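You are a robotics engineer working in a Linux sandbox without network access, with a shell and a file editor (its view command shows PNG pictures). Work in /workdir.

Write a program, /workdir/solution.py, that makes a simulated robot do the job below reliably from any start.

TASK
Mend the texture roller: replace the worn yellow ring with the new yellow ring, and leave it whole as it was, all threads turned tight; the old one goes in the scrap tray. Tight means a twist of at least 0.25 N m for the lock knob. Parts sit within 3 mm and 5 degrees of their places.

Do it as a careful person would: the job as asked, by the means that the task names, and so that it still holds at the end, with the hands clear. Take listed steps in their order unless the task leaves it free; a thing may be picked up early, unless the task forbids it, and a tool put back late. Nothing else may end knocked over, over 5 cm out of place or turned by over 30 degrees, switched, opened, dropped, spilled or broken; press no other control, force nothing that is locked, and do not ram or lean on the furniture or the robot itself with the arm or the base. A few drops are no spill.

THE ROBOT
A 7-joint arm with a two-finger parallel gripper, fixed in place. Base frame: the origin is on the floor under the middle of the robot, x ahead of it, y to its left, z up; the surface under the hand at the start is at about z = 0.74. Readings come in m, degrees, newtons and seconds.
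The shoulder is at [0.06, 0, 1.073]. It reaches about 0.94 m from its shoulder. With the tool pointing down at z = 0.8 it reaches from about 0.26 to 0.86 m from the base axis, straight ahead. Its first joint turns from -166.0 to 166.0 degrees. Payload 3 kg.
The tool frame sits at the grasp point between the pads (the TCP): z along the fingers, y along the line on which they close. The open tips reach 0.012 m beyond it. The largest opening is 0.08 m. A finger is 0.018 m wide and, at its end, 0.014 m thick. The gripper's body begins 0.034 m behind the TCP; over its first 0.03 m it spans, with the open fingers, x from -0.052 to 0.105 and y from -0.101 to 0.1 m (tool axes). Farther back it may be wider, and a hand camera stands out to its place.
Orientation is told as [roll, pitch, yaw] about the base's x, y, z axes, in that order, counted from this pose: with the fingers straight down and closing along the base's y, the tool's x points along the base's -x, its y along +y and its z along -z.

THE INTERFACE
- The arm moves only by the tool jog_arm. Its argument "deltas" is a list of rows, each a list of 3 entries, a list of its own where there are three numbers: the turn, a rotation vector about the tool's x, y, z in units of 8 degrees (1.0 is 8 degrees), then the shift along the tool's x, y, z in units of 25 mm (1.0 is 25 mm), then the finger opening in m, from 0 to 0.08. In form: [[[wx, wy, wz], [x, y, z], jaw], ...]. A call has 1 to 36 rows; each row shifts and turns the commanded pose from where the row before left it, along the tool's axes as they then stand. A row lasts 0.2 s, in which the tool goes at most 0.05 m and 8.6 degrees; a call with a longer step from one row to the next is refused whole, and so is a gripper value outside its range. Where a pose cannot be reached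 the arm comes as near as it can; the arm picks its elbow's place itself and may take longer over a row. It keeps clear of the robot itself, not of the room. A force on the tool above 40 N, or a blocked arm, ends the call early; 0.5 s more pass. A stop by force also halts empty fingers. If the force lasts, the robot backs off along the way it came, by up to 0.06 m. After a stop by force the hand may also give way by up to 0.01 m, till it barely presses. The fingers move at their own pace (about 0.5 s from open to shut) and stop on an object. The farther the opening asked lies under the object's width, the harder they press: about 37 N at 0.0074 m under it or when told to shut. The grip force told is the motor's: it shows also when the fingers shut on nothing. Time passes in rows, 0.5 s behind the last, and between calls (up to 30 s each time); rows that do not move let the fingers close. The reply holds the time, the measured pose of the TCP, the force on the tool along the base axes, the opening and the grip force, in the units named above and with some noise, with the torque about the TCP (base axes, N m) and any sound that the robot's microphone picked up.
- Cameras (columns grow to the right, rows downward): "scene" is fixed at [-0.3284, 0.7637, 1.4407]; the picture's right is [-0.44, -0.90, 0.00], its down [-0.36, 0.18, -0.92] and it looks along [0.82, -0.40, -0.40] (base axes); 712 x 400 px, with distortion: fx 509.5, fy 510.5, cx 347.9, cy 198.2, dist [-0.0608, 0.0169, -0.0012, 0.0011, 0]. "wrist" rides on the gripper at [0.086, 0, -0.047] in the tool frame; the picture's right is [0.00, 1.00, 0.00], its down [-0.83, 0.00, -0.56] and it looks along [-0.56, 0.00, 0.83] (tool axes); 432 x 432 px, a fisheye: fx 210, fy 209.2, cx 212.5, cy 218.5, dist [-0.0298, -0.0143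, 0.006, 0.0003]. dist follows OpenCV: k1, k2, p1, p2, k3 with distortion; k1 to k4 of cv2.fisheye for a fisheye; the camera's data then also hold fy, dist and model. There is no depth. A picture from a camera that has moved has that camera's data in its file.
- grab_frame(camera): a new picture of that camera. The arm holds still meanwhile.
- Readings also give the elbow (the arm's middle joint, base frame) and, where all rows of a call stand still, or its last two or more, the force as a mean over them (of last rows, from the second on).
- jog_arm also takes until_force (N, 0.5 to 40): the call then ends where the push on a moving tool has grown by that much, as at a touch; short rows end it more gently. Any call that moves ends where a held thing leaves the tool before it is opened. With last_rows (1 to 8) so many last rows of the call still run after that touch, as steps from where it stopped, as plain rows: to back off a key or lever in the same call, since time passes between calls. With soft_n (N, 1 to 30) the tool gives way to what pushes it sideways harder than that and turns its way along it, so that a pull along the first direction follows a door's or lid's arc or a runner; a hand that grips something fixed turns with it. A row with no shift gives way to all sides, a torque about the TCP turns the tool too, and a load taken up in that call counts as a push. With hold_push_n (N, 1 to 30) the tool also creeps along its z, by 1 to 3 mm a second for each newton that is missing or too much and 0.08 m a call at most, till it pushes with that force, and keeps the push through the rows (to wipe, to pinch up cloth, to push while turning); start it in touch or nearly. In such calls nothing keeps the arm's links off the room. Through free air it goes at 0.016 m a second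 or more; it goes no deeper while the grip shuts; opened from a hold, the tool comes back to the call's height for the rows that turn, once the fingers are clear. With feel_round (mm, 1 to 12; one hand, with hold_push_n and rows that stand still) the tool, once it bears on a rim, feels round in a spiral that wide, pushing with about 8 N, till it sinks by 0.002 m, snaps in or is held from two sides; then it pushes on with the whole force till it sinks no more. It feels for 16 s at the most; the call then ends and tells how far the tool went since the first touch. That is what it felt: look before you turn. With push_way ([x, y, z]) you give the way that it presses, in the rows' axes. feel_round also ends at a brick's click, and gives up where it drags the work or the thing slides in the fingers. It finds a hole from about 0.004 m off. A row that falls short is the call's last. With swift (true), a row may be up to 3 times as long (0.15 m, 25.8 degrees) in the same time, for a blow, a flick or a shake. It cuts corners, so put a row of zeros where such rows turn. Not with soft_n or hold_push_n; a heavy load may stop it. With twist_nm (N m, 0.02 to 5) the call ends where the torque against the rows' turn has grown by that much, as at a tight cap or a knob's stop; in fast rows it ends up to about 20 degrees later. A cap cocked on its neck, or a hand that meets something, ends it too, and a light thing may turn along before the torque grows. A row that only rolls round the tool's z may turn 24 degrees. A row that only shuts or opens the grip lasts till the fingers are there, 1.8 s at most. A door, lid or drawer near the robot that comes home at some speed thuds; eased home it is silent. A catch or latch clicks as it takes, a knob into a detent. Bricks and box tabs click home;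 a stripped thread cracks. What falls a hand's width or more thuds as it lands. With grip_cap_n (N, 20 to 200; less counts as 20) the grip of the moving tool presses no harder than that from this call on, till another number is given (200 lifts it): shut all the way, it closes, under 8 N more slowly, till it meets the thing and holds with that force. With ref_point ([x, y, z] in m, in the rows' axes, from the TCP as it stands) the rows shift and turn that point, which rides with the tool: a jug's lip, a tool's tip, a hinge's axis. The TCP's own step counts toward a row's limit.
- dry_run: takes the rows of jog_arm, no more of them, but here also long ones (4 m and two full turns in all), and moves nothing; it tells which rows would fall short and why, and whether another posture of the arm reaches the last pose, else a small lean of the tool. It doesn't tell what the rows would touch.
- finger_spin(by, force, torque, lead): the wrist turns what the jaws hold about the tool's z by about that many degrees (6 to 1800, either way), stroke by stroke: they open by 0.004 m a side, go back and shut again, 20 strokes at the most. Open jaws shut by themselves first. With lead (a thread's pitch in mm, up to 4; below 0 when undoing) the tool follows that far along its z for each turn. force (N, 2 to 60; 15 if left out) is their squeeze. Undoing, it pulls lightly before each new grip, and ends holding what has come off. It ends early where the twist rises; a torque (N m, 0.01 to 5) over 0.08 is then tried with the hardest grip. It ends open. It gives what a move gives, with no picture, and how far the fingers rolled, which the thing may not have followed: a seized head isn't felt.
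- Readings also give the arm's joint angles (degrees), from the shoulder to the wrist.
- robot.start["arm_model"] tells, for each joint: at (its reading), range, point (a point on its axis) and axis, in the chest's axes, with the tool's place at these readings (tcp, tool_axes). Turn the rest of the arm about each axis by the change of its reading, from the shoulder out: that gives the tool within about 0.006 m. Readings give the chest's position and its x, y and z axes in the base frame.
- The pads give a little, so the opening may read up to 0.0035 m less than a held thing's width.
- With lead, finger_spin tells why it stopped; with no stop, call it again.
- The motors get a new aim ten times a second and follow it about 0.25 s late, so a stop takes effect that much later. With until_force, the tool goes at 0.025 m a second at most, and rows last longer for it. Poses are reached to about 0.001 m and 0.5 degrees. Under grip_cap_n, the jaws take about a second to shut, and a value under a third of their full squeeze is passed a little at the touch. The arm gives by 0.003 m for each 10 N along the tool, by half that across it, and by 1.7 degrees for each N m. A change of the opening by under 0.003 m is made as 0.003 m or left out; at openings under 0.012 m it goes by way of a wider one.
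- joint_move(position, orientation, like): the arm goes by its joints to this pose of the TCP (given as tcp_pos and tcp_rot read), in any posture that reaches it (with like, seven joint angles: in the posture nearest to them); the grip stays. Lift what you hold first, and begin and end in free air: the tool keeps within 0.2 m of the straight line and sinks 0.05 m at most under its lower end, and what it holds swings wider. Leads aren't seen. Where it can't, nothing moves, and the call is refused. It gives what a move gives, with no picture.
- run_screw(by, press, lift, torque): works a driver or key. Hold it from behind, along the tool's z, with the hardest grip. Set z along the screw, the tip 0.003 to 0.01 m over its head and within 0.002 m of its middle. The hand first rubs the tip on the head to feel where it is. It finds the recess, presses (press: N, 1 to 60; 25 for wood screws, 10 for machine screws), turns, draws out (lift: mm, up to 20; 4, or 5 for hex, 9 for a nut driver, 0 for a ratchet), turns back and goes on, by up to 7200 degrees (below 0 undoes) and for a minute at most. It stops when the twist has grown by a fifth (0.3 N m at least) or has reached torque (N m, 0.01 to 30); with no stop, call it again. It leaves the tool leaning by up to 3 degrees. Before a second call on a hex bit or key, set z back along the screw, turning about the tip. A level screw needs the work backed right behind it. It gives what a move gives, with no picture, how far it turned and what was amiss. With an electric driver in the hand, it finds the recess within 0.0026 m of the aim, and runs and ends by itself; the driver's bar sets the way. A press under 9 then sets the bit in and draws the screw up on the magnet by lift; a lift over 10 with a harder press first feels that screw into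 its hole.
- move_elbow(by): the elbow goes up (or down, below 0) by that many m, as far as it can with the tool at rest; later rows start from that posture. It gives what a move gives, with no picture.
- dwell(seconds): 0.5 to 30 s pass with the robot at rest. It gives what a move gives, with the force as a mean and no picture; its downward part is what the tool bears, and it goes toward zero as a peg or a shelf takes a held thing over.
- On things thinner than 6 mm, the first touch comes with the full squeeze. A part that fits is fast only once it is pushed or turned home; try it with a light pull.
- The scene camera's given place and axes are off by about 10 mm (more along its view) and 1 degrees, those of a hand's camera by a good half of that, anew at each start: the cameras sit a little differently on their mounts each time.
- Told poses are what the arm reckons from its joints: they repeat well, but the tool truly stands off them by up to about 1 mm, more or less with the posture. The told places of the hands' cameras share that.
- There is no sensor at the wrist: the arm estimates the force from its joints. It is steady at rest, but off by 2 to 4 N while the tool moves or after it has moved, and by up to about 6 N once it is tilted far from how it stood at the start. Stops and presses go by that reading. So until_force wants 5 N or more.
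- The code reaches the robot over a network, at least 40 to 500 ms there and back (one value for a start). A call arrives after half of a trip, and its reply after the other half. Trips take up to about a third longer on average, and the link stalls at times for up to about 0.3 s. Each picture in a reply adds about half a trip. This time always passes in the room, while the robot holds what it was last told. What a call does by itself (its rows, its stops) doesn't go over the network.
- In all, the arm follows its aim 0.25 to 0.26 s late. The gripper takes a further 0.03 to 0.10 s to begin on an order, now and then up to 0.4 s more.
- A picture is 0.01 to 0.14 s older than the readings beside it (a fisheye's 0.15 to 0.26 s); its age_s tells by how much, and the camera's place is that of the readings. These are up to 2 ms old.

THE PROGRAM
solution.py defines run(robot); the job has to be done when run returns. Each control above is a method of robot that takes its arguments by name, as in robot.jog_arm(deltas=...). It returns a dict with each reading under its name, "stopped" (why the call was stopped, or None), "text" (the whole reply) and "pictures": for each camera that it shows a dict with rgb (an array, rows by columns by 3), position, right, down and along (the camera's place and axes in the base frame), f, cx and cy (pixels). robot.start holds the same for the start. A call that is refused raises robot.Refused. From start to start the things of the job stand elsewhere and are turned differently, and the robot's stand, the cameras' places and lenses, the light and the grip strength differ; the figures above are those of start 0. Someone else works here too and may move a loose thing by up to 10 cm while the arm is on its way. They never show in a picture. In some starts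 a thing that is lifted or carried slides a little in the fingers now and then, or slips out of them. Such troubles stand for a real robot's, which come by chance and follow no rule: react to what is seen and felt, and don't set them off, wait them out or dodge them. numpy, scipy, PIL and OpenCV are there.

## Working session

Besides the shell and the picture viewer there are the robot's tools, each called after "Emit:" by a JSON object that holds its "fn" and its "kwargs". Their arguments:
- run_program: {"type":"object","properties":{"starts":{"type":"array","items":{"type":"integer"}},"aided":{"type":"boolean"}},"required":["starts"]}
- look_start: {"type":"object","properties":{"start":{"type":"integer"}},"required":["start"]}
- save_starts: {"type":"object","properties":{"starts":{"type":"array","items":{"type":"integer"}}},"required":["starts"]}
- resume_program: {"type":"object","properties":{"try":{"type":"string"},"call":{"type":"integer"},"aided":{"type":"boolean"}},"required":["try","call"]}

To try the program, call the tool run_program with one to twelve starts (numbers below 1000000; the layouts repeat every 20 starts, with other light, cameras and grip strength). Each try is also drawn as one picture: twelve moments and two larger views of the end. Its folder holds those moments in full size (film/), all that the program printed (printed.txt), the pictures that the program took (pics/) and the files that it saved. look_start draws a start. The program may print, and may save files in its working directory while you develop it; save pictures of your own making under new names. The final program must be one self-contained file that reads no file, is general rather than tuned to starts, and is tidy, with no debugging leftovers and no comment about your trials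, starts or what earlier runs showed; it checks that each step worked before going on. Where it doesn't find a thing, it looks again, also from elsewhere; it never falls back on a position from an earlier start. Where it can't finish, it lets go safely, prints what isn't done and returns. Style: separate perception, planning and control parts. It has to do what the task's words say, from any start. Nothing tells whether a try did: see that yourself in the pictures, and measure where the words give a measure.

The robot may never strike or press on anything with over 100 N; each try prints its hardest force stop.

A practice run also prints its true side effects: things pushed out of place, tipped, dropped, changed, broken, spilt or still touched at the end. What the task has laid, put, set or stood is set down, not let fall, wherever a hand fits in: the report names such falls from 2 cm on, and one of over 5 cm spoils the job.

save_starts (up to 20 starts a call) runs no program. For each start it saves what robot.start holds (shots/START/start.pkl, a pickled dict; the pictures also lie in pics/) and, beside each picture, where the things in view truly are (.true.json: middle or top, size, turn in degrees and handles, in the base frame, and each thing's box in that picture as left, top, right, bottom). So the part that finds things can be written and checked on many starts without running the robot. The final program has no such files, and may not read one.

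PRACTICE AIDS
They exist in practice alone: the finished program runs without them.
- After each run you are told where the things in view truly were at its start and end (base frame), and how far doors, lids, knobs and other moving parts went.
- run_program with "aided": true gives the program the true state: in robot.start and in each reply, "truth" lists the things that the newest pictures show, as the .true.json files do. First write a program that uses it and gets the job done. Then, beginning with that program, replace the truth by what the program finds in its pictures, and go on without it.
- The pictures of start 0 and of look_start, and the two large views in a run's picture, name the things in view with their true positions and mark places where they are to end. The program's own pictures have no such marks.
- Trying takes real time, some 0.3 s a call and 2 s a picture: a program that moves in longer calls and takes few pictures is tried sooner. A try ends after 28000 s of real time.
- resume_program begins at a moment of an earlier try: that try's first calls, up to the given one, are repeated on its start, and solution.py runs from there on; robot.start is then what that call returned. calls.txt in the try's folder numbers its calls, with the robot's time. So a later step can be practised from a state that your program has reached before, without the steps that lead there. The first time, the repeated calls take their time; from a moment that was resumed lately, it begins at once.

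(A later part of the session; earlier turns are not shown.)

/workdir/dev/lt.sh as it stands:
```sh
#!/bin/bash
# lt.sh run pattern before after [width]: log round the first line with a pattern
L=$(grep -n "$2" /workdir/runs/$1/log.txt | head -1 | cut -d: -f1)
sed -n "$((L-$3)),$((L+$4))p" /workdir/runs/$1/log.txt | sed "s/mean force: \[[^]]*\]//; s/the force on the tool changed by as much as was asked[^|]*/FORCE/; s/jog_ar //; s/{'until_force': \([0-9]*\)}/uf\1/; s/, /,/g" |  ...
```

```bash
cd /workdir; dev/lt.sh 037_start448 "no free way" 8 8 | grep -v "plan bring\|low_route None\|fit_disc pin"; echo =====; dev/lt.sh 037_start458 "no place" 14 22 | grep -v "low_route None\|fit_disc pin"; echo ====;  dev/lt.sh 037_start458 "did not get" 10 6 | grep -v "plan bring\|low_route None\|fit_disc pin"; echo ====; dev/lt.sh 037_start444 "met something" 10 4; grep -n "^-- call\|^##" runs/037_start452/log.txt | tail -22 | head -12 | tr '\n' ' '; grep -n "^-- call\|^##" runs/037_start444/log.txt | tail -20 | head -8 | tr '\n' ' '
```

```text
     pin_down green ring True [0.5248 0.312  0.7577] tilt 17 green ring err [-0.2 -0.  -0.3] tilt 17 (4s)
## lay the green ring straight
     plan first [-314.878   35.373    0.   ] cost 3.84 [0.523 0.31  0.761] [ 72.  41. -33. 123. 134.  23.  57.]
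229 4  t852 [0.613,0.2624,0.9405] [0.2,35.1,-15.2] F [1.5,0.7,-0.1] w 0.08   
##   trouble: there is no free way
## lay the green ring straight
     plan first [-307.862   36.614    0.   ] cost 4.12 [0.523 0.31  0.761] [ 47.  35. -10. 122. 134.  18.  37.]
230 21  t860 [0.5238,0.3092,0.8213] [0.3,36.7,-127.7] F [0.0,2.3,-0.2] w 0.08   
232 PICTURE [ 36.  26.   2. 124. 128.  10.  40.]
233 16 uf6 t865 [0.5228,0.3084,0.7612] [0.3,36.7,-127.7] F [0.0,3.2,-0.5] w 0.08   
234 1  t866 [0.5225,0.3095,0.7611] [-0.2,36.3,-128.0] F [-0.3,2.1,-0.2] w 0.08   
235 1 {'grip_cap_n': 40} t868 [0.5225,0.3094,0.7609] [-0.2,36.3,-128.0] F [-0.3,2.0,-0.2] w 0.0545   
=====
## take off the worn yellow ring
     plan grip [105.  46.] cost 1.92 [0.656 0.047 0.814] [  4.  42. -13. 100.  54.  73.  35.]
141 7  t538 [0.5657,-0.185,0.9395] [-0.3,45.8,-90.3] F [0.2,-1.5,0.1] w 0.0538   
142 9  t541 [0.6552,0.0471,0.9394] [0.0,45.7,-74.9] F [1.2,-0.4,0.8] w 0.0788   
144 PICTURE [  8.  29. -18. 102.  50.  80.  43.]
     fit_disc confirm pale 0.32 moved [ 0.3  0.  -0. ] tilt 0.0 white spacer err [ 1.1 -0.7  0.5] tilt 0 
     find_stud [-0.33  0.03  0.  ] 
145 2  t546 [0.6551,0.0472,0.8998] [0.2,45.9,-74.8] F [0.0,-1.2,1.1] w 0.0788   
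146 22 uf6 t551 [0.6553,0.047,0.8143] [0.2,45.8,-74.8] F [0.6,-1.5,0.8] w 0.0788   
147 1  t553 [0.6556,0.046,0.8139] [0.2,45.8,-74.8] F [0.3,-1.1,0.9] w 0.0788   
148 1 {'grip_cap_n': 40} t554 [0.6561,0.0468,0.8139] [0.2,46.2,-74.8] F [0.1,-1.0,1.5] w 0.0526   
149 20 uf15 t559 [0.6561,0.0462,0.9082] [0.2,46.2,-74.8] F [1.0,-0.3,0.2] w 0.0526   
     plan bring NONE
##   trouble: there is no place for the worn yellow ring
## lay the worn yellow ring down
150 1 uf15 t561 [0.6561,0.0462,0.9079] [0.2,46.2,-74.8] F [0.6,-0.5,0.0] w 0.0526   
     plan spots [150.108   0.      0.808] cost 0.78 [0.808 0.129 0.756] [10. 64.  0. 65. -0. 51. 40.]
     plan bring [-74.892  46.2  ] cost 0.69 [0.807 0.132 0.759] [ 19.  71.   1.  56. -52.  68. -59.]
     plan bring [-74.892  45.   ] cost 0.86 [0.807 0.132 0.76 ] [ 18.  70.   1.  57. -51.  68. -59.]
     plan bring [-59.892  46.2  ] cost 0.96 [0.806 0.132 0.759] [ 21.  63.  -4.  72. -57.  51. -61.]
     plan bring [90.108 46.2  ] cost 1.02 [0.808 0.127 0.759] [ 1. 68.  0. 62. 53. 63. 60.]
     plan bring [90.108 45.   ] cost 1.07 [0.808 0.127 0.76 ] [ 1. 67. -0. 62. 53. 63. 60.]
     plan bring [-44.892  46.2  ] cost 1.09 [0.806 0.131 0.759] [ 25.  59. -14.  81. -61.  34. -64.]
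     plan bring [-59.892  45.   ] cost 1.10 [0.807 0.131 0.76 ] [ 20.  63.  -4.  72. -56.  51. -62.]
     plan bring [105.108  45.   ] cost 1.16 [0.808 0.127 0.76 ] [-7. 83. 18. 36. 25. 78. 64.]
     plan bring [-44.892  45.   ] cost 1.21 [0.806 0.131 0.76 ] [ 24.  59. -13.  81. -60.  33. -66.]
     plan bring [105.108  46.2  ] cost 1.46 [0.808 0.127 0.759] [-7. 85. 19. 32. 25. 80. 64.]
     low_route [0.657 0.046 0.934] [0.78  0.112 0.934] [0.808 0.127 0.819] [0.808 0.127 0.819] 
151 10  t571 [0.8068,0.1271,0.8195] [0.3,46.1,-89.4] F [-0.1,-0.4,0.8] w 0.0526   
153 PICTURE [  8.  61. -12.  67.  63.  69.  59.]
     fit_disc look_at_hold yellow 0.49 moved [ 0.1 -0.1 -0.2] tilt 1.6 worn yellow ring err [ 0.5 -0.9 -0.4] tilt 0 
     blend [-0.1  0.3 -0.3] worn yellow ring err [ 0.4 -0.9 -0.4] tilt 0 
====
282 4  t877 [0.6546,0.0481,0.9174] [0.5,46.0,-149.7] F [-0.3,-0.2,-0.5] w 0.0378   
283 1  t878 [0.6544,0.0491,0.9174] [-0.5,45.6,-149.9] F [0.0,-0.2,0.0] w 0.0378   
284 1  t880 [0.654,0.0478,0.918] [-0.5,45.7,-150.0] F [0.0,-0.2,-0.8] w 0.0378   
285 35 uf6 t884 [0.6539,0.048,0.8834] [-0.5,45.7,-150.1] F [-1.0,-0.2,0.0] w 0.0378 stopped in row 20: FORCE
286 4 {'hold_push_n': 8,'feel_round': 4} t904 [0.6528,0.049,0.8601] [0.5,46.1,-151.6] F [0.4,-11.2,7.1] w 0.0378  |the tool went since the first touch: [-0.0007,0.0008,-0.0002] 
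287 1  t906 [0.6525,0.0489,0.8601] [0.4,46.1,-151.6] F [0.5,-0.4,0.1] w 0.0538   
## put on the upper red ring
     plan grip [-165.   46.] cost 0.61 [0.498 0.201 0.759] [ 31.  46.  -9. 100.  11.  81.  -0.]
288 3  t907 [0.6529,0.0548,0.9363] [0.3,46.0,-151.2] F [-0.7,-0.7,0.5] w 0.0538   
##   trouble: the hand did not get to its place
## put on the upper red ring
     plan grip [-120.   46.] cost 0.71 [0.497 0.202 0.759] [ 38.  43.  -7. 106. -16.  74. -18.]
289 7  t912 [0.6528,0.0528,1.1204] [-0.5,0.2,-151.3] F [-0.5,-0.4,-0.2] w 0.0788   
290 joint_ 0  t917 [0.4968,0.2021,1.1204] [0.0,0.1,60.0] F [0.4,-0.1,-0.5] w 0.0788   [ 36. -14. -10. 126.  -3.  68. -33.]
291 12  t921 [0.4974,0.2027,0.8181] [0.3,46.0,60.3] F [0.6,-1.0,1.2] w 0.0788   
====
     pin_down upper red ring True [ 0.2614 -0.4933  0.75  ] tilt 0 red ring err [-0.6 -0.3  0. ] tilt 0 (5s)
## take off the top spacer
     plan grip [75. 46.] cost 2.53 [ 0.321 -0.537  0.86 ] [-58.  50. -20.  77.  35.  99.  19.]
77 4  t346 [0.2294,-0.5901,0.9396] [-0.1,34.9,-100.5] F [0.3,0.0,0.1] w 0.08   
78 4  t348 [0.3211,-0.537,0.9399] [-0.1,46.0,-105.2] F [-0.8,-1.4,0.7] w 0.0639   
80 PICTURE [-58.  44. -21.  76.  34. 106.  22.]
     find_stud [-0.24  0.33  0.  ] 
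81 2  t351 [0.3203,-0.5364,0.8998] [-0.1,46.1,-105.1] F [-1.3,-2.9,-0.4] w 0.0639   
82 10 uf6 t352 [0.3204,-0.5361,0.878] [-0.2,46.0,-105.2] F [0.7,-1.3,2.2] w 0.0639 stopped in row 7: FORCE
##   trouble: the hand met something over the top spacer
## look for the top spacer
     plan looks_down [74.944 35.     0.   ] cost 0.19 [ 0.309 -0.577  1.022] [-77.  38.   6.  70.  15. 102.  33.]
83 3  t354 [0.3202,-0.5359,0.9404] [-0.2,46.0,-105.3] F [-0.7,-1.0,0.6] w 0.0639   
30:## take off the lock knob 61:## INJECT tray lock knob at [0.187 0.123 0.09 ] tilt 0 63:##   the lock knob has slipped out of the fingers 64:-- call 37 65:## look for the lock knob 96:-- call 52 97:## lay the lock knob straight 100:##   trouble: the lock knob is out of reach 101:-- call 52 102:## lay the lock knob straight 105:##   trouble: the lock knob is out of reach 106:-- call 52 535:##   the middle spacer has slipped out of the fingers 536:-- call 226 537:## look for the middle spacer 560:-- call 240 561:## put on the middle spacer 565:##   trouble: the middle spacer is out of reach 566:-- call 240 567:## put on the middle spacer 
```

```bash
cd /workdir; ls; wc -l src/*.py; cat dev/build.sh; cat src/a_head.py src/b_view.py
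```

```text
dev
pics
runs
shots
solution.py
src
start0
view
  190 src/a_head.py
  163 src/b_view.py
  108 src/c_calib.py
  432 src/d_find.py
  287 src/e_plan.py
  158 src/f_choose.py
  155 src/g_arm.py
  513 src/h_job.py
 2006 total
#!/bin/bash
# build solution.py from the sections, with optional practice drivers appended
cd /workdir; cat src/*.py "$@" > solution.py; python3 -m py_compile solution.py && rm -rf __pycache__; wc -l solution.py
"""Mend the texture roller: swap its worn yellow ring for the new one.

The knob is spun off, the parts over the worn ring are laid on the table, the worn ring goes
into the scrap tray, and the roller is built up again round the new ring and turned tight.

The file has three parts: perception (what the pictures show), planning (which postures and
ways are free) and control (the moves, each with its check). Units: m, degrees, N.
"""
from collections import Counter
from contextlib import suppress
from copy import copy
from dataclasses import dataclass
from functools import partial
from itertools import combinations, islice, product

import cv2
import numpy as np
from scipy.optimize import least_squares
from scipy.spatial.transform import Rotation

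# ======================================================================================
# The things of the job
# ======================================================================================

TABLE = 0.74                    # height of the table top
UP = np.array([0.0, 0.0, 1.0])


@dataclass(frozen=True)
class Kind:
    """A sort of part: a disc with a bore.

    A ribbed or lobed rim shows at its mean radius, `rim`. The lowest `hub` of the height is
    only half as wide as the rest; a part without a hub is the same both ways up.
    """
    colour: str
    radius: float
    rim: float
    bore: float
    height: float
    lobes: int = 0
    hub: float = 0.0

    @property
    def is_thin(self):
        return self.height < 0.015

    def clearance(self, axis):
        """How high the middle stands over what the part rests on, its bore along an axis."""
        sine, cosine, half = np.hypot(axis[..., 0], axis[..., 1]), axis[..., 2], self.height / 2
        return np.max([self.radius * sine - half * cosine,
                       self.radius * sine + (half - self.hub) * cosine,
                       self.radius / 2 * sine + half * cosine], 0)

    def upward(self, axis):
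        return axis if self.hub or axis[2] >= 0 else -axis


RED = Kind('red', 0.0275, 0.0269, 0.0083, 0.020)
GREEN = Kind('green', 0.0275, 0.0268, 0.0083, 0.020)
YELLOW = Kind('yellow', 0.0275, 0.0265, 0.0083, 0.020)
WORN = Kind('yellow', 0.0275, 0.0271, 0.0083, 0.020)
SPACER = Kind('pale', 0.020, 0.020, 0.0083, 0.009)
FLANGE = Kind('metal', 0.024, 0.024, 0.0053, 0.010)
KNOB = Kind('black', 0.020, 0.0193, 0.0049, 0.020, lobes=7, hub=0.006)
HUES = ('red', 'green', 'yellow')

# The roller from the bottom up, as its card shows it; heights count from the table.
BUILD = (('lower red ring', RED), ('lowest spacer', SPACER), ('worn yellow ring', WORN),
         ('middle spacer', SPACER), ('green ring', GREEN), ('top spacer', SPACER),
         ('upper red ring', RED), ('end flange', FLANGE), ('lock knob', KNOB))
SEATS = 0.026 + np.cumsum([0] + [kind.height for _, kind in BUILD])
PLATE_HALF, LUGS_HALF, PLATE_HEIGHT = (0.0485, 0.0388), (0.07, 0.012), 0.013
SHAFT_RADIUS, SHAFT_TOP = 0.008, 0.132
STUD_FACE, STUD_TOP = 0.0044, 0.155
PITCH_MM = 1.5
TIGHT_NM = 0.25
TRAY_HALF, TRAY_HEIGHT, TRAY_FLOOR = 0.06, 0.034, 0.004
CARD_WIDTH, CARD_HEIGHT = 0.42, 0.297


class Trouble(Exception):
    """A step did not work."""


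# ======================================================================================
# Geometry
# ======================================================================================

def unit(v):
    v = np.asarray(v, float)
    return v / np.maximum(np.linalg.norm(v, axis=-1, keepdims=True), 1e-12)


def wrap(angle):
    return (np.asarray(angle) + 180) % 360 - 180


def level(heading):
    """The level unit vector that points toward a heading."""
    a = np.radians(heading)
    return np.stack([np.cos(a), np.sin(a), np.zeros_like(a)], -1)


def heading_of(v):
    return np.degrees(np.arctan2(v[..., 1], v[..., 0]))


def at_height(point, z):
    return np.array([point[0], point[1], z])


def apart(a, b):
    """Distance as seen from above."""
    return np.linalg.norm(np.asarray(a)[..., :2] - np.asarray(b)[..., :2], axis=-1)


def hand_axes(heading, lean):
    """Tool axes with the fingers down and leant toward a heading, the camera on top."""
    ahead, lean = level(heading), np.radians(lean)[..., None]
    x = np.cos(lean) * ahead + np.sin(lean) * UP
    z = np.sin(lean) * ahead - np.cos(lean) * UP
    return np.stack([x, np.cross(z, x), z], -1)


def hand_heading(axes):
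    return heading_of(axes[..., 1]) + 90


def axes_from_reading(rpy):
    return Rotation.from_euler('xyz', rpy, degrees=True).as_matrix() * [-1, 1, -1]


def reading_from_axes(axes):
    return Rotation.from_matrix(axes * [-1, 1, -1]).as_euler('xyz', degrees=True)


def turn_between(a, b):
    """Rotation vector (radians, base axes) that takes axes a to axes b."""
    return Rotation.from_matrix(b @ np.swapaxes(a, -1, -2)).as_rotvec()


def angle_of(turn):
    return np.degrees(np.linalg.norm(turn))


def straight_ways(poses, step, turn):
    """Poses along the straight ways through some poses, without the first."""
    way = []
    for (p, axes), (p_end, axes_end) in zip(poses, poses[1:]):
        spin = turn_between(axes, axes_end)
        count = np.ceil(max(np.linalg.norm(p_end - p) / step, angle_of(spin) / turn) - 1e-3)
        way += [(p + s * (p_end - p), Rotation.from_rotvec(s * spin).as_matrix() @ axes)
                for s in np.arange(1, count + 1) / max(count, 1)]
    return way or poses[-1:]


def first(things):
    return next(iter(things), None)


@dataclass
class Post:
    """An upright round obstacle that stands on the table."""
    centre: np.ndarray
    radius: float
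    top: float

    def distance(self, points):
        return np.hypot(np.maximum(apart(points, self.centre) - self.radius, 0),
                        np.maximum(points[..., 2] - self.top, 0))


@dataclass
class Block:
    """A box-shaped obstacle."""
    centre: np.ndarray
    axes: np.ndarray
    half: np.ndarray

    @classmethod
    def standing(cls, foot, heading, half, height):
        """A box that stands on a place, its first side along a heading."""
        axes = np.stack([level(heading), level(heading + 90), UP], 1)
        return cls(foot + height / 2 * UP, axes, np.array([*half, height / 2]))

    def distance(self, points):
        outside = np.abs((points - self.centre) @ self.axes) - self.half
        return np.linalg.norm(np.maximum(outside, 0), axis=-1)


# ======================================================================================
# Perception
# ======================================================================================

class View:
    """A picture with its camera; for the hand camera also the tool's pose and the opening."""

    def __init__(self, picture, on_tool=None, opening=None):
        self.replace_picture(picture['rgb'])
        self.told = (np.array(picture['position'], float), Rotation.from_matrix(
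            np.stack([picture[k] for k in ('right', 'down', 'along')], 1)).as_matrix())
        self.focal = np.array([picture['f'], picture.get('fy', picture['f'])])
        self.middle = np.array([picture['cx'], picture['cy']])
        self.dist = np.r_[picture.get('dist', []), np.zeros(5)][:5]
        self.fisheye = picture.get('model') == 'fisheye'
        self.origin, self.axes = self.told
        if on_tool is not None:
            axes = self.axes @ on_tool[1].T
            self.tool = (self.origin - axes @ on_tool[0], axes)
        self.opening = opening

    def replace_picture(self, rgb):
        self.rgb = np.ascontiguousarray(rgb, np.float32)
        self.clear = np.ones(self.rgb.shape[:2], np.float32)
        self._edges = {}

    def correct(self, mount):
        """Apply the error of the camera's mount: a shift and a turn in its own axes."""
        origin, axes = self.told
        self.origin = origin + axes @ mount[:3]
        self.axes = axes @ Rotation.from_rotvec(mount[3:]).as_matrix()

    def mask_hand(self):
        """Mark the pixels that show the hand itself or lie outside the lens's circle."""
        clear = np.zeros(self.rgb.shape[:2], np.uint8)
        cv2.circle(clear, tuple(int(c) for c in self.middle), int(1.02 * self.focal[0]), 1, -1)
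        p, axes = self.tool
        blocks = [[(x, side * (self.opening / 2 + y), z) for x in (-.01, .01) for y, z in outline]
                  for side in (-1, 1)
                  for outline in (((0, .009), (.012, .009), (.014, -.007), (0, -.007)),
                                  ((.008, -.007), (.015, -.007), (.029, -.03), (.018, -.034)))]
        blocks += [[(x, y + dy, z) for x, z in ((0.02, -0.033), (-0.02, -0.033), (0.03, -0.09))
                    for dy in (0, 0.021)] for y in np.arange(-0.105, 0.1, 0.021)]
        for block in blocks:
            corners = self.project(p + np.array(block) @ axes.T)
            cv2.fillConvexPoly(clear, cv2.convexHull(np.int32(np.round(corners))), 0)
        self.clear = cv2.erode(clear, np.ones((5, 5), np.uint8)).astype(np.float32)
        self._edges = {}

    def project(self, points):
        x, y, z = np.moveaxis((points - self.origin) @ self.axes, -1, 0)
        k = self.dist
        if self.fisheye:
            r = np.maximum(np.hypot(x, y), 1e-9)
            scale = self._bent(np.minimum(np.arctan2(r, z), 1.6)) / r
            u, v = x * scale, y * scale
        else:
            a, b = (np.clip(c / np.maximum(z, 1e-6), -2, 2) for c in (x, y))
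            r2 = a * a + b * b
            scale = 1 + r2 * (k[0] + r2 * (k[1] + r2 * k[4]))
            u = a * scale + 2 * k[2] * a * b + k[3] * (r2 + 2 * a * a)
            v = b * scale + k[2] * (r2 + 2 * b * b) + 2 * k[3] * a * b
        return np.stack([u, v], -1) * self.focal + self.middle

    def _bent(self, angle):
        k, a2 = self.dist, angle * angle
        return angle * (1 + a2 * (k[0] + a2 * (k[1] + a2 * (k[2] + a2 * k[3]))))

    def rays(self, pixels):
        """Unit directions, in base axes, in which pixels of the hand camera look."""
        flat = (pixels - self.middle) / self.focal
        bent = np.linalg.norm(flat, axis=-1, keepdims=True)
        angle = bent.copy()
        for _ in range(8):
            angle += bent - self._bent(angle)
        return np.concatenate([unit(flat) * np.sin(angle), np.cos(angle)], -1) @ self.axes.T

    def sample(self, points):
        """Colours at a 2-D array of places in the room, and whether each place is in sight."""
        where = self.project(points).astype(np.float32)
        return (cv2.remap(self.rgb, where, None, cv2.INTER_CUBIC),
                cv2.remap(self.clear, where, None, cv2.INTER_LINEAR) > 0.99)

    def edges(self, blur):
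        """The picture's edges: their strength, 0 to 1, times cosine and sine of twice their angle."""
        if blur not in self._edges:
            smooth = cv2.GaussianBlur(self.rgb, (0, 0), 0.7)
            gx, gy = (cv2.Scharr(smooth, -1, dx, 1 - dx) / 32 for dx in (1, 0))
            twice = np.stack([(gy * gy - gx * gx).sum(-1), -2 * (gx * gy).sum(-1)], -1)
            peak = cv2.dilate(np.linalg.norm(twice, axis=-1), np.ones((5, 5)))
            grain = 0.025 * cv2.blur(self.rgb.mean(-1), (9, 9)) + 1.5
            strength = twice * (self.clear / (peak + grain ** 2))[..., None]
            self._edges[blur] = np.dstack([cv2.GaussianBlur(strength, (0, 0), blur), self.clear])
        return self._edges[blur]

    def support(self, points, tangents, weights, blur, closed=False):
        """How much of each outline (a row of points) shows as edges, from 0 to about 0.8.

        For a closed outline, the direction in which it shows least counts half.
        """
        where = self.project(points)
        u, v = np.moveaxis(unit(self.project(points + 1e-4 * tangents) - where), -1, 0)
        found = cv2.remap(self.edges(blur), where.astype(np.float32), None, cv2.INTER_LINEAR)
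        twice = np.stack([u * u - v * v, 2 * u * v, np.ones_like(u)], -1)
        along = (found[..., :2] * twice[..., :2]).sum(-1)
        sums = np.stack([along, found[..., 2], np.ones_like(u)], 1) @ (weights[..., None] * twice)
        shown, seen, whole = np.moveaxis(sums @ (level(np.arange(0, 360, 45)) + UP).T, 1, 0)
        mean = sums[:, 0, 2] / np.maximum(sums[:, 1, 2], 0.7 * sums[:, 2, 2])
        return (mean + (shown / np.maximum(seen, 0.7 * whole)).min(1)) / 2 if closed else mean


def climb(score, guess, spread, blurs=(2.0, 2.0, 1.0, 1.0, 1.0, 0.5, 0.5, 0.5, 0.5, 0.5)):
    """The numbers near a guess for which score(rows, blur) is highest, and that score."""
    random = np.random.default_rng(1)
    best, spread = np.array(guess, float), np.array(spread, float)
    for blur in blurs:
        rows = best + spread * random.standard_normal((80 * np.count_nonzero(spread), len(best)))
        elite = rows[np.argsort(-score(rows, blur))[:len(rows) // 12]]
        best, spread = elite.mean(0), 0.35 * spread + 0.9 * elite.std(0)
    return best, float(score(best[None], 0.5)[0])


def level_grid(centre, half, step):
    """A square of level places round a centre: rows run along y, columns along x."""
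    ticks = np.arange(-round(half / step), round(half / step) + 1) * step
    x, y = np.meshgrid(ticks, ticks)
    return np.stack([x, y, np.zeros_like(x)], -1) + centre


def likeness(rgb, colour):
    """How strongly colours show a hue, from 0 to 1, whatever their brightness."""
    r, g, b = np.moveaxis(rgb, -1, 0)
    lead = {'red': r - 1.35 * np.maximum(g, b),
            'green': g - 1.15 * np.maximum(r, 0.9 * b),
            'yellow': np.minimum(r, 1.25 * g) - 1.3 * b - 2 * np.maximum(g - r, 0)
                      - 2 * np.maximum(r - 1.5 * g, 0)}[colour]
    return np.clip(3.5 * lead / (np.abs(rgb).max(-1) + 12), 0, 1)


def roller_match(view, places):
    """How well the roller's coloured rings would fit the picture at each place on the table."""
    toward = unit((view.origin - places) * [1, 1, 0])
    across = np.cross(toward, UP)
    shares = []
    for (_, kind), seat in zip(BUILD, SEATS):
        if kind.colour in HUES:
            share = 0
            for side, rise in ((-0.6, 0.5), (0.6, 0.5), (0, 0.25), (0, 0.75)):
                rgb, seen = view.sample(places + (seat + rise * kind.height) * UP + kind.radius * (
                    side * across + np.sqrt(1 - side * side) * toward))
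                share = share + likeness(rgb, kind.colour) * seen / 4
            shares.append(share)
    return np.prod(np.array(shares) + 0.02, 0) ** (1 / len(shares))


def find_roller(view, centre, half, step):
    """The roller's foot within a square of the table, or None."""
    places = level_grid(at_height(centre, TABLE), half, step)
    match = cv2.GaussianBlur(roller_match(view, places).astype(np.float32), (0, 0), 0.004 / step)
    best = np.unravel_index(np.argmax(match), match.shape)
    return places[best] if match[best] > 0.4 else None
```

```bash
cd /workdir; cat src/h_job.py
```

```text
LOOK = 0.06                     # the hand takes its last look from this far over its goal
STRAIGHT_DOWN = 35.0            # leant this far, the hand camera looks straight down

# The round of looks over the roller: turn from its bearing, lean, way back and height.
SURVEY = ((-180, 0, 0.12, 0.36), (-270, 0, 0, 0.23), (-180, 0, 0, 0.23), (-90, 0, 0, 0.23),
          (0, 0, 0, 0.23), (-20, 46, 0, 0.21), (-10, 35, 0.05, 0.36))


def need(thing, missing):
    if thing is None:
        raise Trouble(missing)
    return thing


class Skills:
    """Getting about, looking, taking and setting down."""

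    def __init__(self, robot):
        self.arm = Arm(robot)
        self.planner = Planner(self.arm.kinematics)
        self.bench = self.tactics = self.hold = self.goal = None

    # ---- getting about ------------------------------------------------------------------

    def rise(self):
        """Lift the hand straight up; fingers that are shut on nothing open first."""
        arm = self.arm
        if self.hold is None and arm.jaw < 0.02:
            arm.set_jaw(0.065)
        if arm.p[2] < HOVER - 0.005:
            arm.slide(at_height(arm.aim[0], HOVER))

    def travel(self, goal, *places):
        """Bring the hand to the hover pose over a goal, and on by way of some places."""
        arm, self.goal = self.arm, goal
        self.rise()
        if self.hold is None:
            arm.jaw = goal.opening
        if not self.planner.leads_to(arm.joints, [(goal.hover, goal.axes)], goal, 0.3):
            here, there = need(self.planner.swing(arm.joints, goal), 'there is no free way')
            arm.go(arm.kinematics.pose(here))
            arm.swing_to(there)
        arm.go(*((p, goal.axes) for p in (goal.hover, *places)))

    def loosen(self):
        """Return how high the TCP has to rise before the held part can go sideways.

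        A part on the spindle is first drawn up gently, till it is nearly off.
        """
        arm = self.arm
        lowest = self.hold.resting(TABLE * UP, arm.axes)[2]
        if apart(arm.p, self.bench.axis) > 0.03:
            return lowest + LOOK
        nearly = at_height(arm.aim[0], lowest + STUD_TOP - 0.005)
        if arm.p[2] < nearly[2] and all(arm.feel(nearly, 0.005, 15) for _ in range(4)):
            raise Trouble(f'the {self.hold.part.name} does not come off the spindle')
        return lowest + STUD_TOP + 0.02

    def bring(self, spots, short, height):
        """Carry the held part, as low as can be, to a little short of one of some places.

        Returns that place and the goal at which the part rests on it.
        """
        arm, tried = self.arm, []
        start = at_height(arm.aim[0], max(self.loosen(), arm.p[2]))
        for spot in islice(spots, 6):
            goals = self.tactics.carry(arm.joints, self.hold, spot)
            for back, goal in product([short, short / 3] if short else [0], goals):
                end, self.goal = goal.p - back * level(goal.choice[0]) + height * UP, goal
                route = self.planner.low_route(arm.joints, start, end, goal, self.hold.balls)
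                if route is not None:
                    arm.go(*route)
                    return spot, goal
                tried.append((spot, goal, end))
        spot, goal, end = need(first(tried), f'there is no place for the {self.hold.part.name}')
        self.travel(goal)
        rest = [(p, goal.axes) for p in (at_height(end, goal.hover[2]), end)]
        if self.planner.is_free(arm.kinematics.follow(arm.joints, *rest), goal.obstacles, 0.06):
            arm.go(*rest)
        return spot, goal

    def check_way_down(self, p, goal, but=None):
        way = self.arm.kinematics.follow(self.arm.joints, (p, goal.axes))
        if not self.planner.is_free(way, self.bench.obstacles(but), goal.opening, least=0):
            raise Trouble('the way down is not free')

    # ---- looking ------------------------------------------------------------------------

    def look_from(self, p, heading, lean, obstacles):
        """A picture with the TCP at a place and the hand on a heading, as nearly as can be."""
        inward = level(heading_of(self.arm.kinematics.shoulder - p))
        goals = self.planner.reach(
            self.arm.joints, combine(heading + HEADINGS, [lean], [0, 0.02, 0.04]),
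            lambda rows: p + rows[:, 2:] * inward,
            lambda rows: 0.03 * np.abs(rows[:, 0] - heading) + 40 * rows[:, 2], obstacles, 0.08)
        self.travel(need(first(goals), 'a place to look from is out of reach'))
        return self.arm.picture()

    def looks_down(self, places, height):
        """Pictures from a height over some places, or from as near as is free and within reach."""
        arm, shoulder = self.arm, self.arm.kinematics.shoulder
        for place in places:
            out = (place - shoulder) * [1, 1, 0]
            eye = at_height(shoulder + unit(out) * np.clip(np.linalg.norm(out), 0.4, 0.85),
                            TABLE + height)
            goal = first(self.planner.reach(
                arm.joints, combine(hand_heading(arm.axes) + HEADINGS, [STRAIGHT_DOWN], [0, 0.12]),
                lambda rows: eye + rows[:, 2:] * UP - hand_axes(*rows.T[:2]) @ arm.camera_on_tool[0],
                lambda rows: 8 * rows[:, 2], self.bench.obstacles(), 0.08))
            if goal is not None:
                self.travel(goal, goal.p)
                yield arm.picture()

    def glimpses(self):
        """The start's pictures, then new ones from round the robot."""
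        for camera in ('wrist', 'scene'):
            yield self.arm.view_of(self.arm.robot.start, camera)
        for bearing in (0, 55, 110, -55, -110):
            yield self.look_from(0.42 * level(bearing) + (TABLE + 0.42) * UP, bearing - 180, 0, [])
            yield self.arm.picture('scene')

    def survey(self):
        """Find the roller, look at it from all round, and learn the camera and the bench."""
        arm, missing = self.arm, 'the roller is not found'
        arm.camera_error = np.zeros(6)
        for posture in self.planner.clear_of_mast(arm.joints):
            arm.swing_to(posture)
        sightings = (find_roller(view, np.zeros(3), 1.0, 0.005) for view in self.glimpses())
        roller = need(next((place for place in sightings if place is not None), None), missing)
        views = []
        for turn, lean, back, height in SURVEY:
            bearing = heading_of(roller - arm.kinematics.shoulder)
            views.append(self.look_from(roller - back * level(bearing) + height * UP, bearing + turn,
                                        lean, [Post(roller, 0.04, TABLE + SEATS[-1] + 0.005)]))
            if len(views) == 1:
                roller = need(find_roller(views[0], roller, 0.2, 0.002), missing)
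        arm.camera_error, spots = calibrate(views)
        for view in views:
            view.mask_hand()
        self.bench = Bench(views, spots, need(find_roller(views[0], roller, 0.05, 0.001), missing))
        self.tactics = Tactics(self.planner, self.bench)

    def round_roller(self, *offsets):
        """Places at given distances from the roller and turns from its bearing."""
        bearing = heading_of(self.bench.axis - self.arm.kinematics.shoulder)
        return [self.bench.axis + far * level(bearing + turn) for far, turn in offsets]

    def scan(self, place):
        """Pictures from over a place, then from all over the table."""
        return self.looks_down([place] + self.round_roller(
            (0.2, 180), (0.2, -70), (0.2, 70), (0.5, 100), (0.5, -100)), 0.37)

    def search(self, part):
        """Find a part whose place is not known, however it lies."""
        bench, tried = self.bench, []
        for view in self.scan(part.trace):
            bench.refresh(view)
            for guess in (pose for anyhow in (False, True)
                          for pose in bench.spot_part(view, part, view.origin, 0.35, anyhow)[:3]):
                if len(tried) > 8 or any(apart(guess.centre, place) < 0.015 for place in tried):
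                    continue
                tried.append(guess.centre)
                away = heading_of(guess.centre - bench.axis)
                sides = guess.centre + 0.06 * level(away + np.array([-100, 0, 100]))
                views = list(self.looks_down(sides, max(guess.centre[2] - TABLE + 0.16, 0.19)))
                if len(views) > 1 and bench.pin_down(views, part, guess):
                    return
        raise Trouble(f'the {part.name} is not found')

    def search_tray(self):
        for view in self.scan(self.arm.p):
            self.bench.tray = find_tray([view], view.origin, 0.4)
            if self.bench.tray is not None:
                return
        raise Trouble('the scrap tray is not found')

    def look_at_hold(self):
        """Take a picture and measure how the held part sits in the fingers."""
        view, hold = self.arm.picture(), self.hold
        kind, expected = hold.part.kind, hold.pose(*view.tool)
        pose, support = max((fit_disc([view], kind, Pose(expected.centre - down * UP, expected.axis),
                                      0.002, 0.003) for down in (0, 0.008)), key=lambda fit: fit[1])
        tilted, better = fit_disc([view], kind, pose, 0.002, 0.002, 0.12)
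        if better > support + 0.05:
            pose, support = tilted, better
        if support > SURE:
            pose.centre = blend(expected.centre, pose.centre, view.origin)
            self.hold = Hold.of(hold.part, pose, *view.tool)
        return view

    # ---- taking and setting down --------------------------------------------------------

    def close_on(self, part, pose):
        """Shut the fingers; return whether they hold the part across its middle."""
        arm = self.arm
        arm.set_jaw(0.0, grip_cap_n=40)
        hold = Hold.of(part, pose, arm.p, arm.axes)
        if -0.005 < arm.width - hold.width < 0.002:
            arm.held_width, self.hold = hold.width, hold
            self.bench.take_away(part)
        return self.hold is not None

    def lose(self, part):
        """Note that a part has to be looked for."""
        self.bench.take_away(part)
        self.bench.loose.append(part)
        part.trace = self.arm.p

    def grasp(self, part, pose, p, goal):
        """Come down round a part and close the fingers on it."""
        arm = self.arm
        if arm.feel(p, 0.004):
            if arm.p[2] > p[2] + 0.004:
                self.lose(part)
                raise Trouble(f'the hand met something over the {part.name}')
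            p = at_height(p, arm.p[2] + 0.0015)
        for lift in (0, 0.002):
            arm.settle(p + lift * UP, goal.axes)
            if self.close_on(part, pose):
                return
            arm.set_jaw(goal.opening)
        self.lose(part)
        raise Trouble(f'the fingers did not close on the {part.name}')

    def take(self, part, goal):
        """Grip a loose part; return False if it turns out to lie otherwise than thought."""
        bench, expected = self.bench, part.pose
        self.travel(goal, goal.p + LOOK * UP)
        view = self.arm.picture()
        if not (bench.confirm(view, part) or bench.find_flat(view, part, expected.centre, 0.15)):
            self.lose(part)
            raise Trouble(f'the {part.name} is not where it was')
        bench.refresh(view, part)
        if apart(part.pose.centre, expected.centre) > 0.012 or part.pose.axis @ expected.axis < 0.98:
            return False
        p = goal.p + part.pose.centre - expected.centre
        self.check_way_down(p, goal, part)
        self.grasp(part, part.pose, p, goal)
        return True

    def let_go(self):
        kind, self.hold = self.hold.part.kind, None
        self.arm.set_jaw(opening_for(kind))

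    def set_down(self, spot, goal):
        """Lower the held part until it rests on a place, and let go."""
        arm, part = self.arm, self.hold.part
        p = self.hold.resting(spot, goal.axes)
        if apart(arm.p, p) > 0.004:
            arm.slide(at_height(p, arm.aim[0][2]))
        self.check_way_down(at_height(p, max(p[2], goal.p[2])), goal)
        rests = arm.feel(p + 0.004 * UP, 0.005) or arm.feel(p - 0.01 * UP, 0.001)
        if not rests or arm.p[2] > p[2] + 0.007:
            raise Trouble(f'the {part.name} did not come to rest at the expected height')
        pose = self.hold.pose(arm.p, arm.axes)
        self.let_go()
        self.lose(part)
        if pose.tilt < 20 or abs(pose.tilt - 90) < 15:
            axis = UP if pose.tilt < 20 else level(heading_of(pose.axis))
            part.pose = Pose(spot + part.kind.clearance(axis) * UP, axis)

    def lean_for(self, part):
        """The lean with which a part is brought to its place."""
        return 0.0 if part.kind in (KNOB, WORN) else LEAN

    def lay(self):
        """Lay the held part on a free spot of the table."""
        bench, part = self.bench, self.hold.part
        spots = self.tactics.spots(self.arm.joints, part, self.lean_for(part))
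        spot, goal = self.bring(spots, 0, LOOK)
        bench.reserve(spot)
        bench.refresh(self.look_at_hold())
        if any(thing.distance(spot) < part.kind.radius + 0.02 for thing in bench.obstacles()):
            raise Trouble(f'the spot for the {part.name} is taken')
        self.set_down(spot, goal)

    def shift(self, part):
        """Take a loose part in any way and lay it where it is easy to take."""
        goal = need(self.tactics.any_grip(self.arm.joints, part), f'the {part.name} is out of reach')
        if self.take(part, goal):
            self.lay()

    def fetch(self, part):
        """Take a loose part as its place needs it, or else lay it where that can be done.

        Returns whether the part is now in the hand.
        """
        goal = self.tactics.grip(self.arm.joints, part, part.pose, self.lean_for(part))
        if goal is not None and goal.cost > 2:
            other = self.tactics.any_grip(self.arm.joints, part)
            if other is not None and other.cost < goal.cost - 1.5:
                goal = None
        if goal is not None:
            return self.take(part, goal)
        self.shift(part)
        return False


class Job(Skills):
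    """Takes, over and over, the step that the state of the bench calls for."""

    def __init__(self, robot):
        super().__init__(robot)
        self.scrapped = self.tight = self.inspected = False

    def take_off(self):
        """Take the top part off the spindle and lay it on the table."""
        arm, bench, part = self.arm, self.bench, self.bench.stack[-1]
        pose = bench.seat(part.kind, len(bench.stack) - 1)
        goal = need(self.tactics.grip(arm.joints, part, pose, LEAN),
                    f'the {part.name} is out of reach')
        self.travel(goal)
        view = arm.picture()
        bench.refresh(view)
        shift = find_stud(view, bench.axis) - bench.axis
        self.check_way_down(goal.p + shift, goal, part)
        arm.slide(at_height(goal.p + shift, max(goal.p[2] + 0.01, TABLE + STUD_TOP + 0.005)))
        self.grasp(part, Pose(pose.centre + shift, UP), goal.p + shift, goal)
        self.lay()

    def spin_knob(self, height, turns, torque):
        """Centre the fingers round the knob and spin it; return why that stopped early, or ''."""
        arm, bench, knob = self.arm, self.bench, self.bench.wanted[-1]
        p = bench.axis + (SEATS[-2] + height) * UP
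        if apart(arm.p, p) > 0.006 or arm.axes[2, 2] > -0.99:
            goal = self.tactics.grip(arm.joints, knob, bench.seat(KNOB, len(BUILD) - 1), 0.0)
            self.travel(need(goal, 'the lock knob is out of reach'))
        upright = hand_axes(hand_heading(arm.axes), 0.0)
        if arm.jog([(p, upright)], 0.004, until_force=8):
            raise Trouble('the hand met something at the lock knob')
        arm.settle(p, upright)
        stopped = arm.spin(turns, torque)
        if arm.width < 1.5 * KNOB.radius:
            self.lose(knob)
            raise Trouble('the lock knob is not on its stud')
        return stopped

    def unscrew(self):
        """Spin the knob off its stud and lay it on the table."""
        arm, knob, self.tight = self.arm, self.bench.wanted[-1], False
        if not any('come off' in self.spin_knob(min(0.015 + 0.003 * count, 0.022), -2.5, 1.0)
                   for count in range(6)):
            raise Trouble('the lock knob does not come off')
        if not self.close_on(knob, Pose(arm.p + 0.005 * arm.axes[:, 2], UP)):
            self.lose(knob)
            raise Trouble('the lock knob is not in the fingers')
        self.lay()

    def scrap(self):
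        """Set the worn ring down in the tray."""
        arm, bench, part = self.arm, self.bench, self.bench.worn
        if bench.tray.holds(part.pose) and self.tactics.any_grip(arm.joints, part) is None:
            self.scrapped = True
        elif self.fetch(part):
            for _ in range(3):
                tray = bench.tray
                _, goal = self.bring([tray.centre + TRAY_FLOOR * UP], 0.06, 0.085)
                found = find_tray([self.look_at_hold()], tray.centre, 0.13)
                if found is None:
                    self.lay()
                    bench.tray = None
                    return
                bench.tray = found
                if apart(found.centre, tray.centre) < 0.012:
                    self.set_down(found.centre + TRAY_FLOOR * UP, goal)
                    self.scrapped = True
                    return

    def line_up(self, height):
        """Hold the part just over the stud; return the TCP's place with the part at a height."""
        arm, bench = self.arm, self.bench
        _, goal = self.bring([bench.axis + height * UP], 0.08, STUD_TOP + 0.025 - height)
        view = self.look_at_hold()
        if self.hold.pose(*view.tool).tilt > 5:
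            raise Trouble(f'the {self.hold.part.name} sits askew in the fingers')
        p = self.hold.resting(find_stud(view, bench.axis) + height * UP, goal.axes)
        over = p + (STUD_TOP + 0.007 - height) * UP
        arm.slide(at_height(over, max(over[2] + 0.008, arm.aim[0][2])), over)
        arm.settle(over, goal.axes)
        return p

    def put_on(self):
        """Thread the next part on the spindle, down to its seat."""
        arm, bench, index = self.arm, self.bench, len(self.bench.stack)
        part = bench.wanted[index]
        if not self.fetch(part):
            return
        p = self.line_up(SEATS[index])
        touched = arm.feel(at_height(arm.aim[0], p[2] - 0.01), 0.002)
        for above, width in ((0.004, 4), (0.007, 5), (0.007, 7)):
            if arm.p[2] > p[2] + above:
                arm.feel_round(width)
        if not touched or abs(arm.p[2] - p[2]) > 0.007:
            raise Trouble(f'the {part.name} did not go down to its seat')
        self.let_go()
        bench.stack.append(part)

    def start_knob(self):
        """Set the knob on the stud, and press it there while its thread catches."""
        arm, knob = self.arm, self.bench.wanted[-1]
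        if not self.fetch(knob):
            return
        p = self.line_up(STUD_TOP)
        touched = arm.feel(at_height(arm.aim[0], p[2] - 0.009), 0.001)
        sank = touched and arm.p[2] > p[2] - 0.002 and arm.feel_round(5)
        if not -0.007 < arm.p[2] - p[2] < (0.001 if sank else -0.002):
            raise Trouble('the lock knob did not meet its thread')
        arm.roll_pressed()
        if not arm.is_held_down():
            raise Trouble('the lock knob did not catch its thread')
        self.let_go()
        self.bench.stack.append(knob)

    def tighten(self):
        """Spin the knob down, and try once more that it is tight."""
        for _ in range(4):
            if self.spin_knob(0.019, 2.5, 2 * TIGHT_NM):
                break
        self.tight = any('torque asked for' in self.spin_knob(0.017, 0.25, margin * TIGHT_NM)
                         for margin in (2, 1.6))
        if not self.tight:
            self.unscrew()
            raise Trouble('the lock knob did not get tight')

    def inspect(self):
        """Look at the finished roller and into the tray."""
        bench = self.bench
        views = list(self.looks_down(self.round_roller((0.17, 145), (0.17, 215)), 0.33))
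        if not any(roller_match(view, bench.axis[None, None]) > 0.3 for view in views):
            raise Trouble('the rings do not show in their order')
        if not bench.knob_is_home(views):
            self.unscrew()
            raise Trouble('the lock knob was not all the way down')
        for view in self.looks_down([bench.tray.centre], 0.3):
            bench.tray = find_tray([view], bench.tray.centre, 0.13)
            self.scrapped = (bench.tray is not None
                             and bench.find_flat(view, bench.worn, bench.tray.centre, 0.05))
        if not self.scrapped:
            self.lose(bench.worn)
            raise Trouble('the worn yellow ring is not seen in the scrap tray')
        self.inspected = True

    def next_step(self):
        """A word on the step that comes next, and the step; None when the job is done."""
        bench = self.bench
        if bench is None:
            return 'look at the bench', self.survey
        if self.hold is not None:
            return f'lay the {self.hold.part.name} down', self.lay
        if bench.tray is None:
            return 'look for the scrap tray', self.search_tray
        for part in bench.loose:
            if part.pose is None:
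                return f'look for the {part.name}', partial(self.search, part)
        for part in bench.loose:
            if not bench.lies_well(part) and not (part is bench.worn and self.scrapped):
                return f'lay the {part.name} straight', partial(self.shift, part)
        if bench.stack != bench.wanted[:len(bench.stack)]:
            top = bench.stack[-1]
            return f'take off the {top.name}', self.unscrew if top.kind == KNOB else self.take_off
        if not self.scrapped:
            return 'put the worn yellow ring in the scrap tray', self.scrap
        if bench.stack != bench.wanted:
            part = bench.wanted[len(bench.stack)]
            return f'put on the {part.name}', self.start_knob if part.kind == KNOB else self.put_on
        if not self.tight:
            return 'turn the lock knob tight', self.tighten
        if not self.inspected:
            return 'look the work over', self.inspect
        return None

    def work(self):
        """Take the steps, each a few times at most; return the one that is left, or None."""
        failures = Counter()
        for _ in range(150):
            word, step = self.next_step() or (None, None)
            if word is None or failures[word] > 4:
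                break
            print(word)
            self.goal = None
            try:
                step()
            except Dropped:
                print(f'  the {self.hold.part.name} has slipped out of the fingers')
                self.lose(self.hold.part)
                self.hold = None
            except Trouble as trouble:
                print(f'  trouble: {trouble}')
                failures[word] += 1
                if self.goal is not None:
                    self.planner.shunned.append(self.goal.joints)
        return word

    def leave(self):
        """Set down what is still held, and lift the hand clear."""
        arm = self.arm
        if self.hold is not None:
            with suppress(Trouble):
                arm.feel(at_height(arm.aim[0], TABLE), 0.004)
            with suppress(Trouble):
                self.let_go()
        with suppress(Trouble):
            self.rise()
            arm.slide(arm.aim[0] + 0.05 * UP)


def run(robot):
    job = Job(robot)
    left = job.work()
    job.leave()
    print('done' if left is None else f'not done: {left}, and the steps after that')
```

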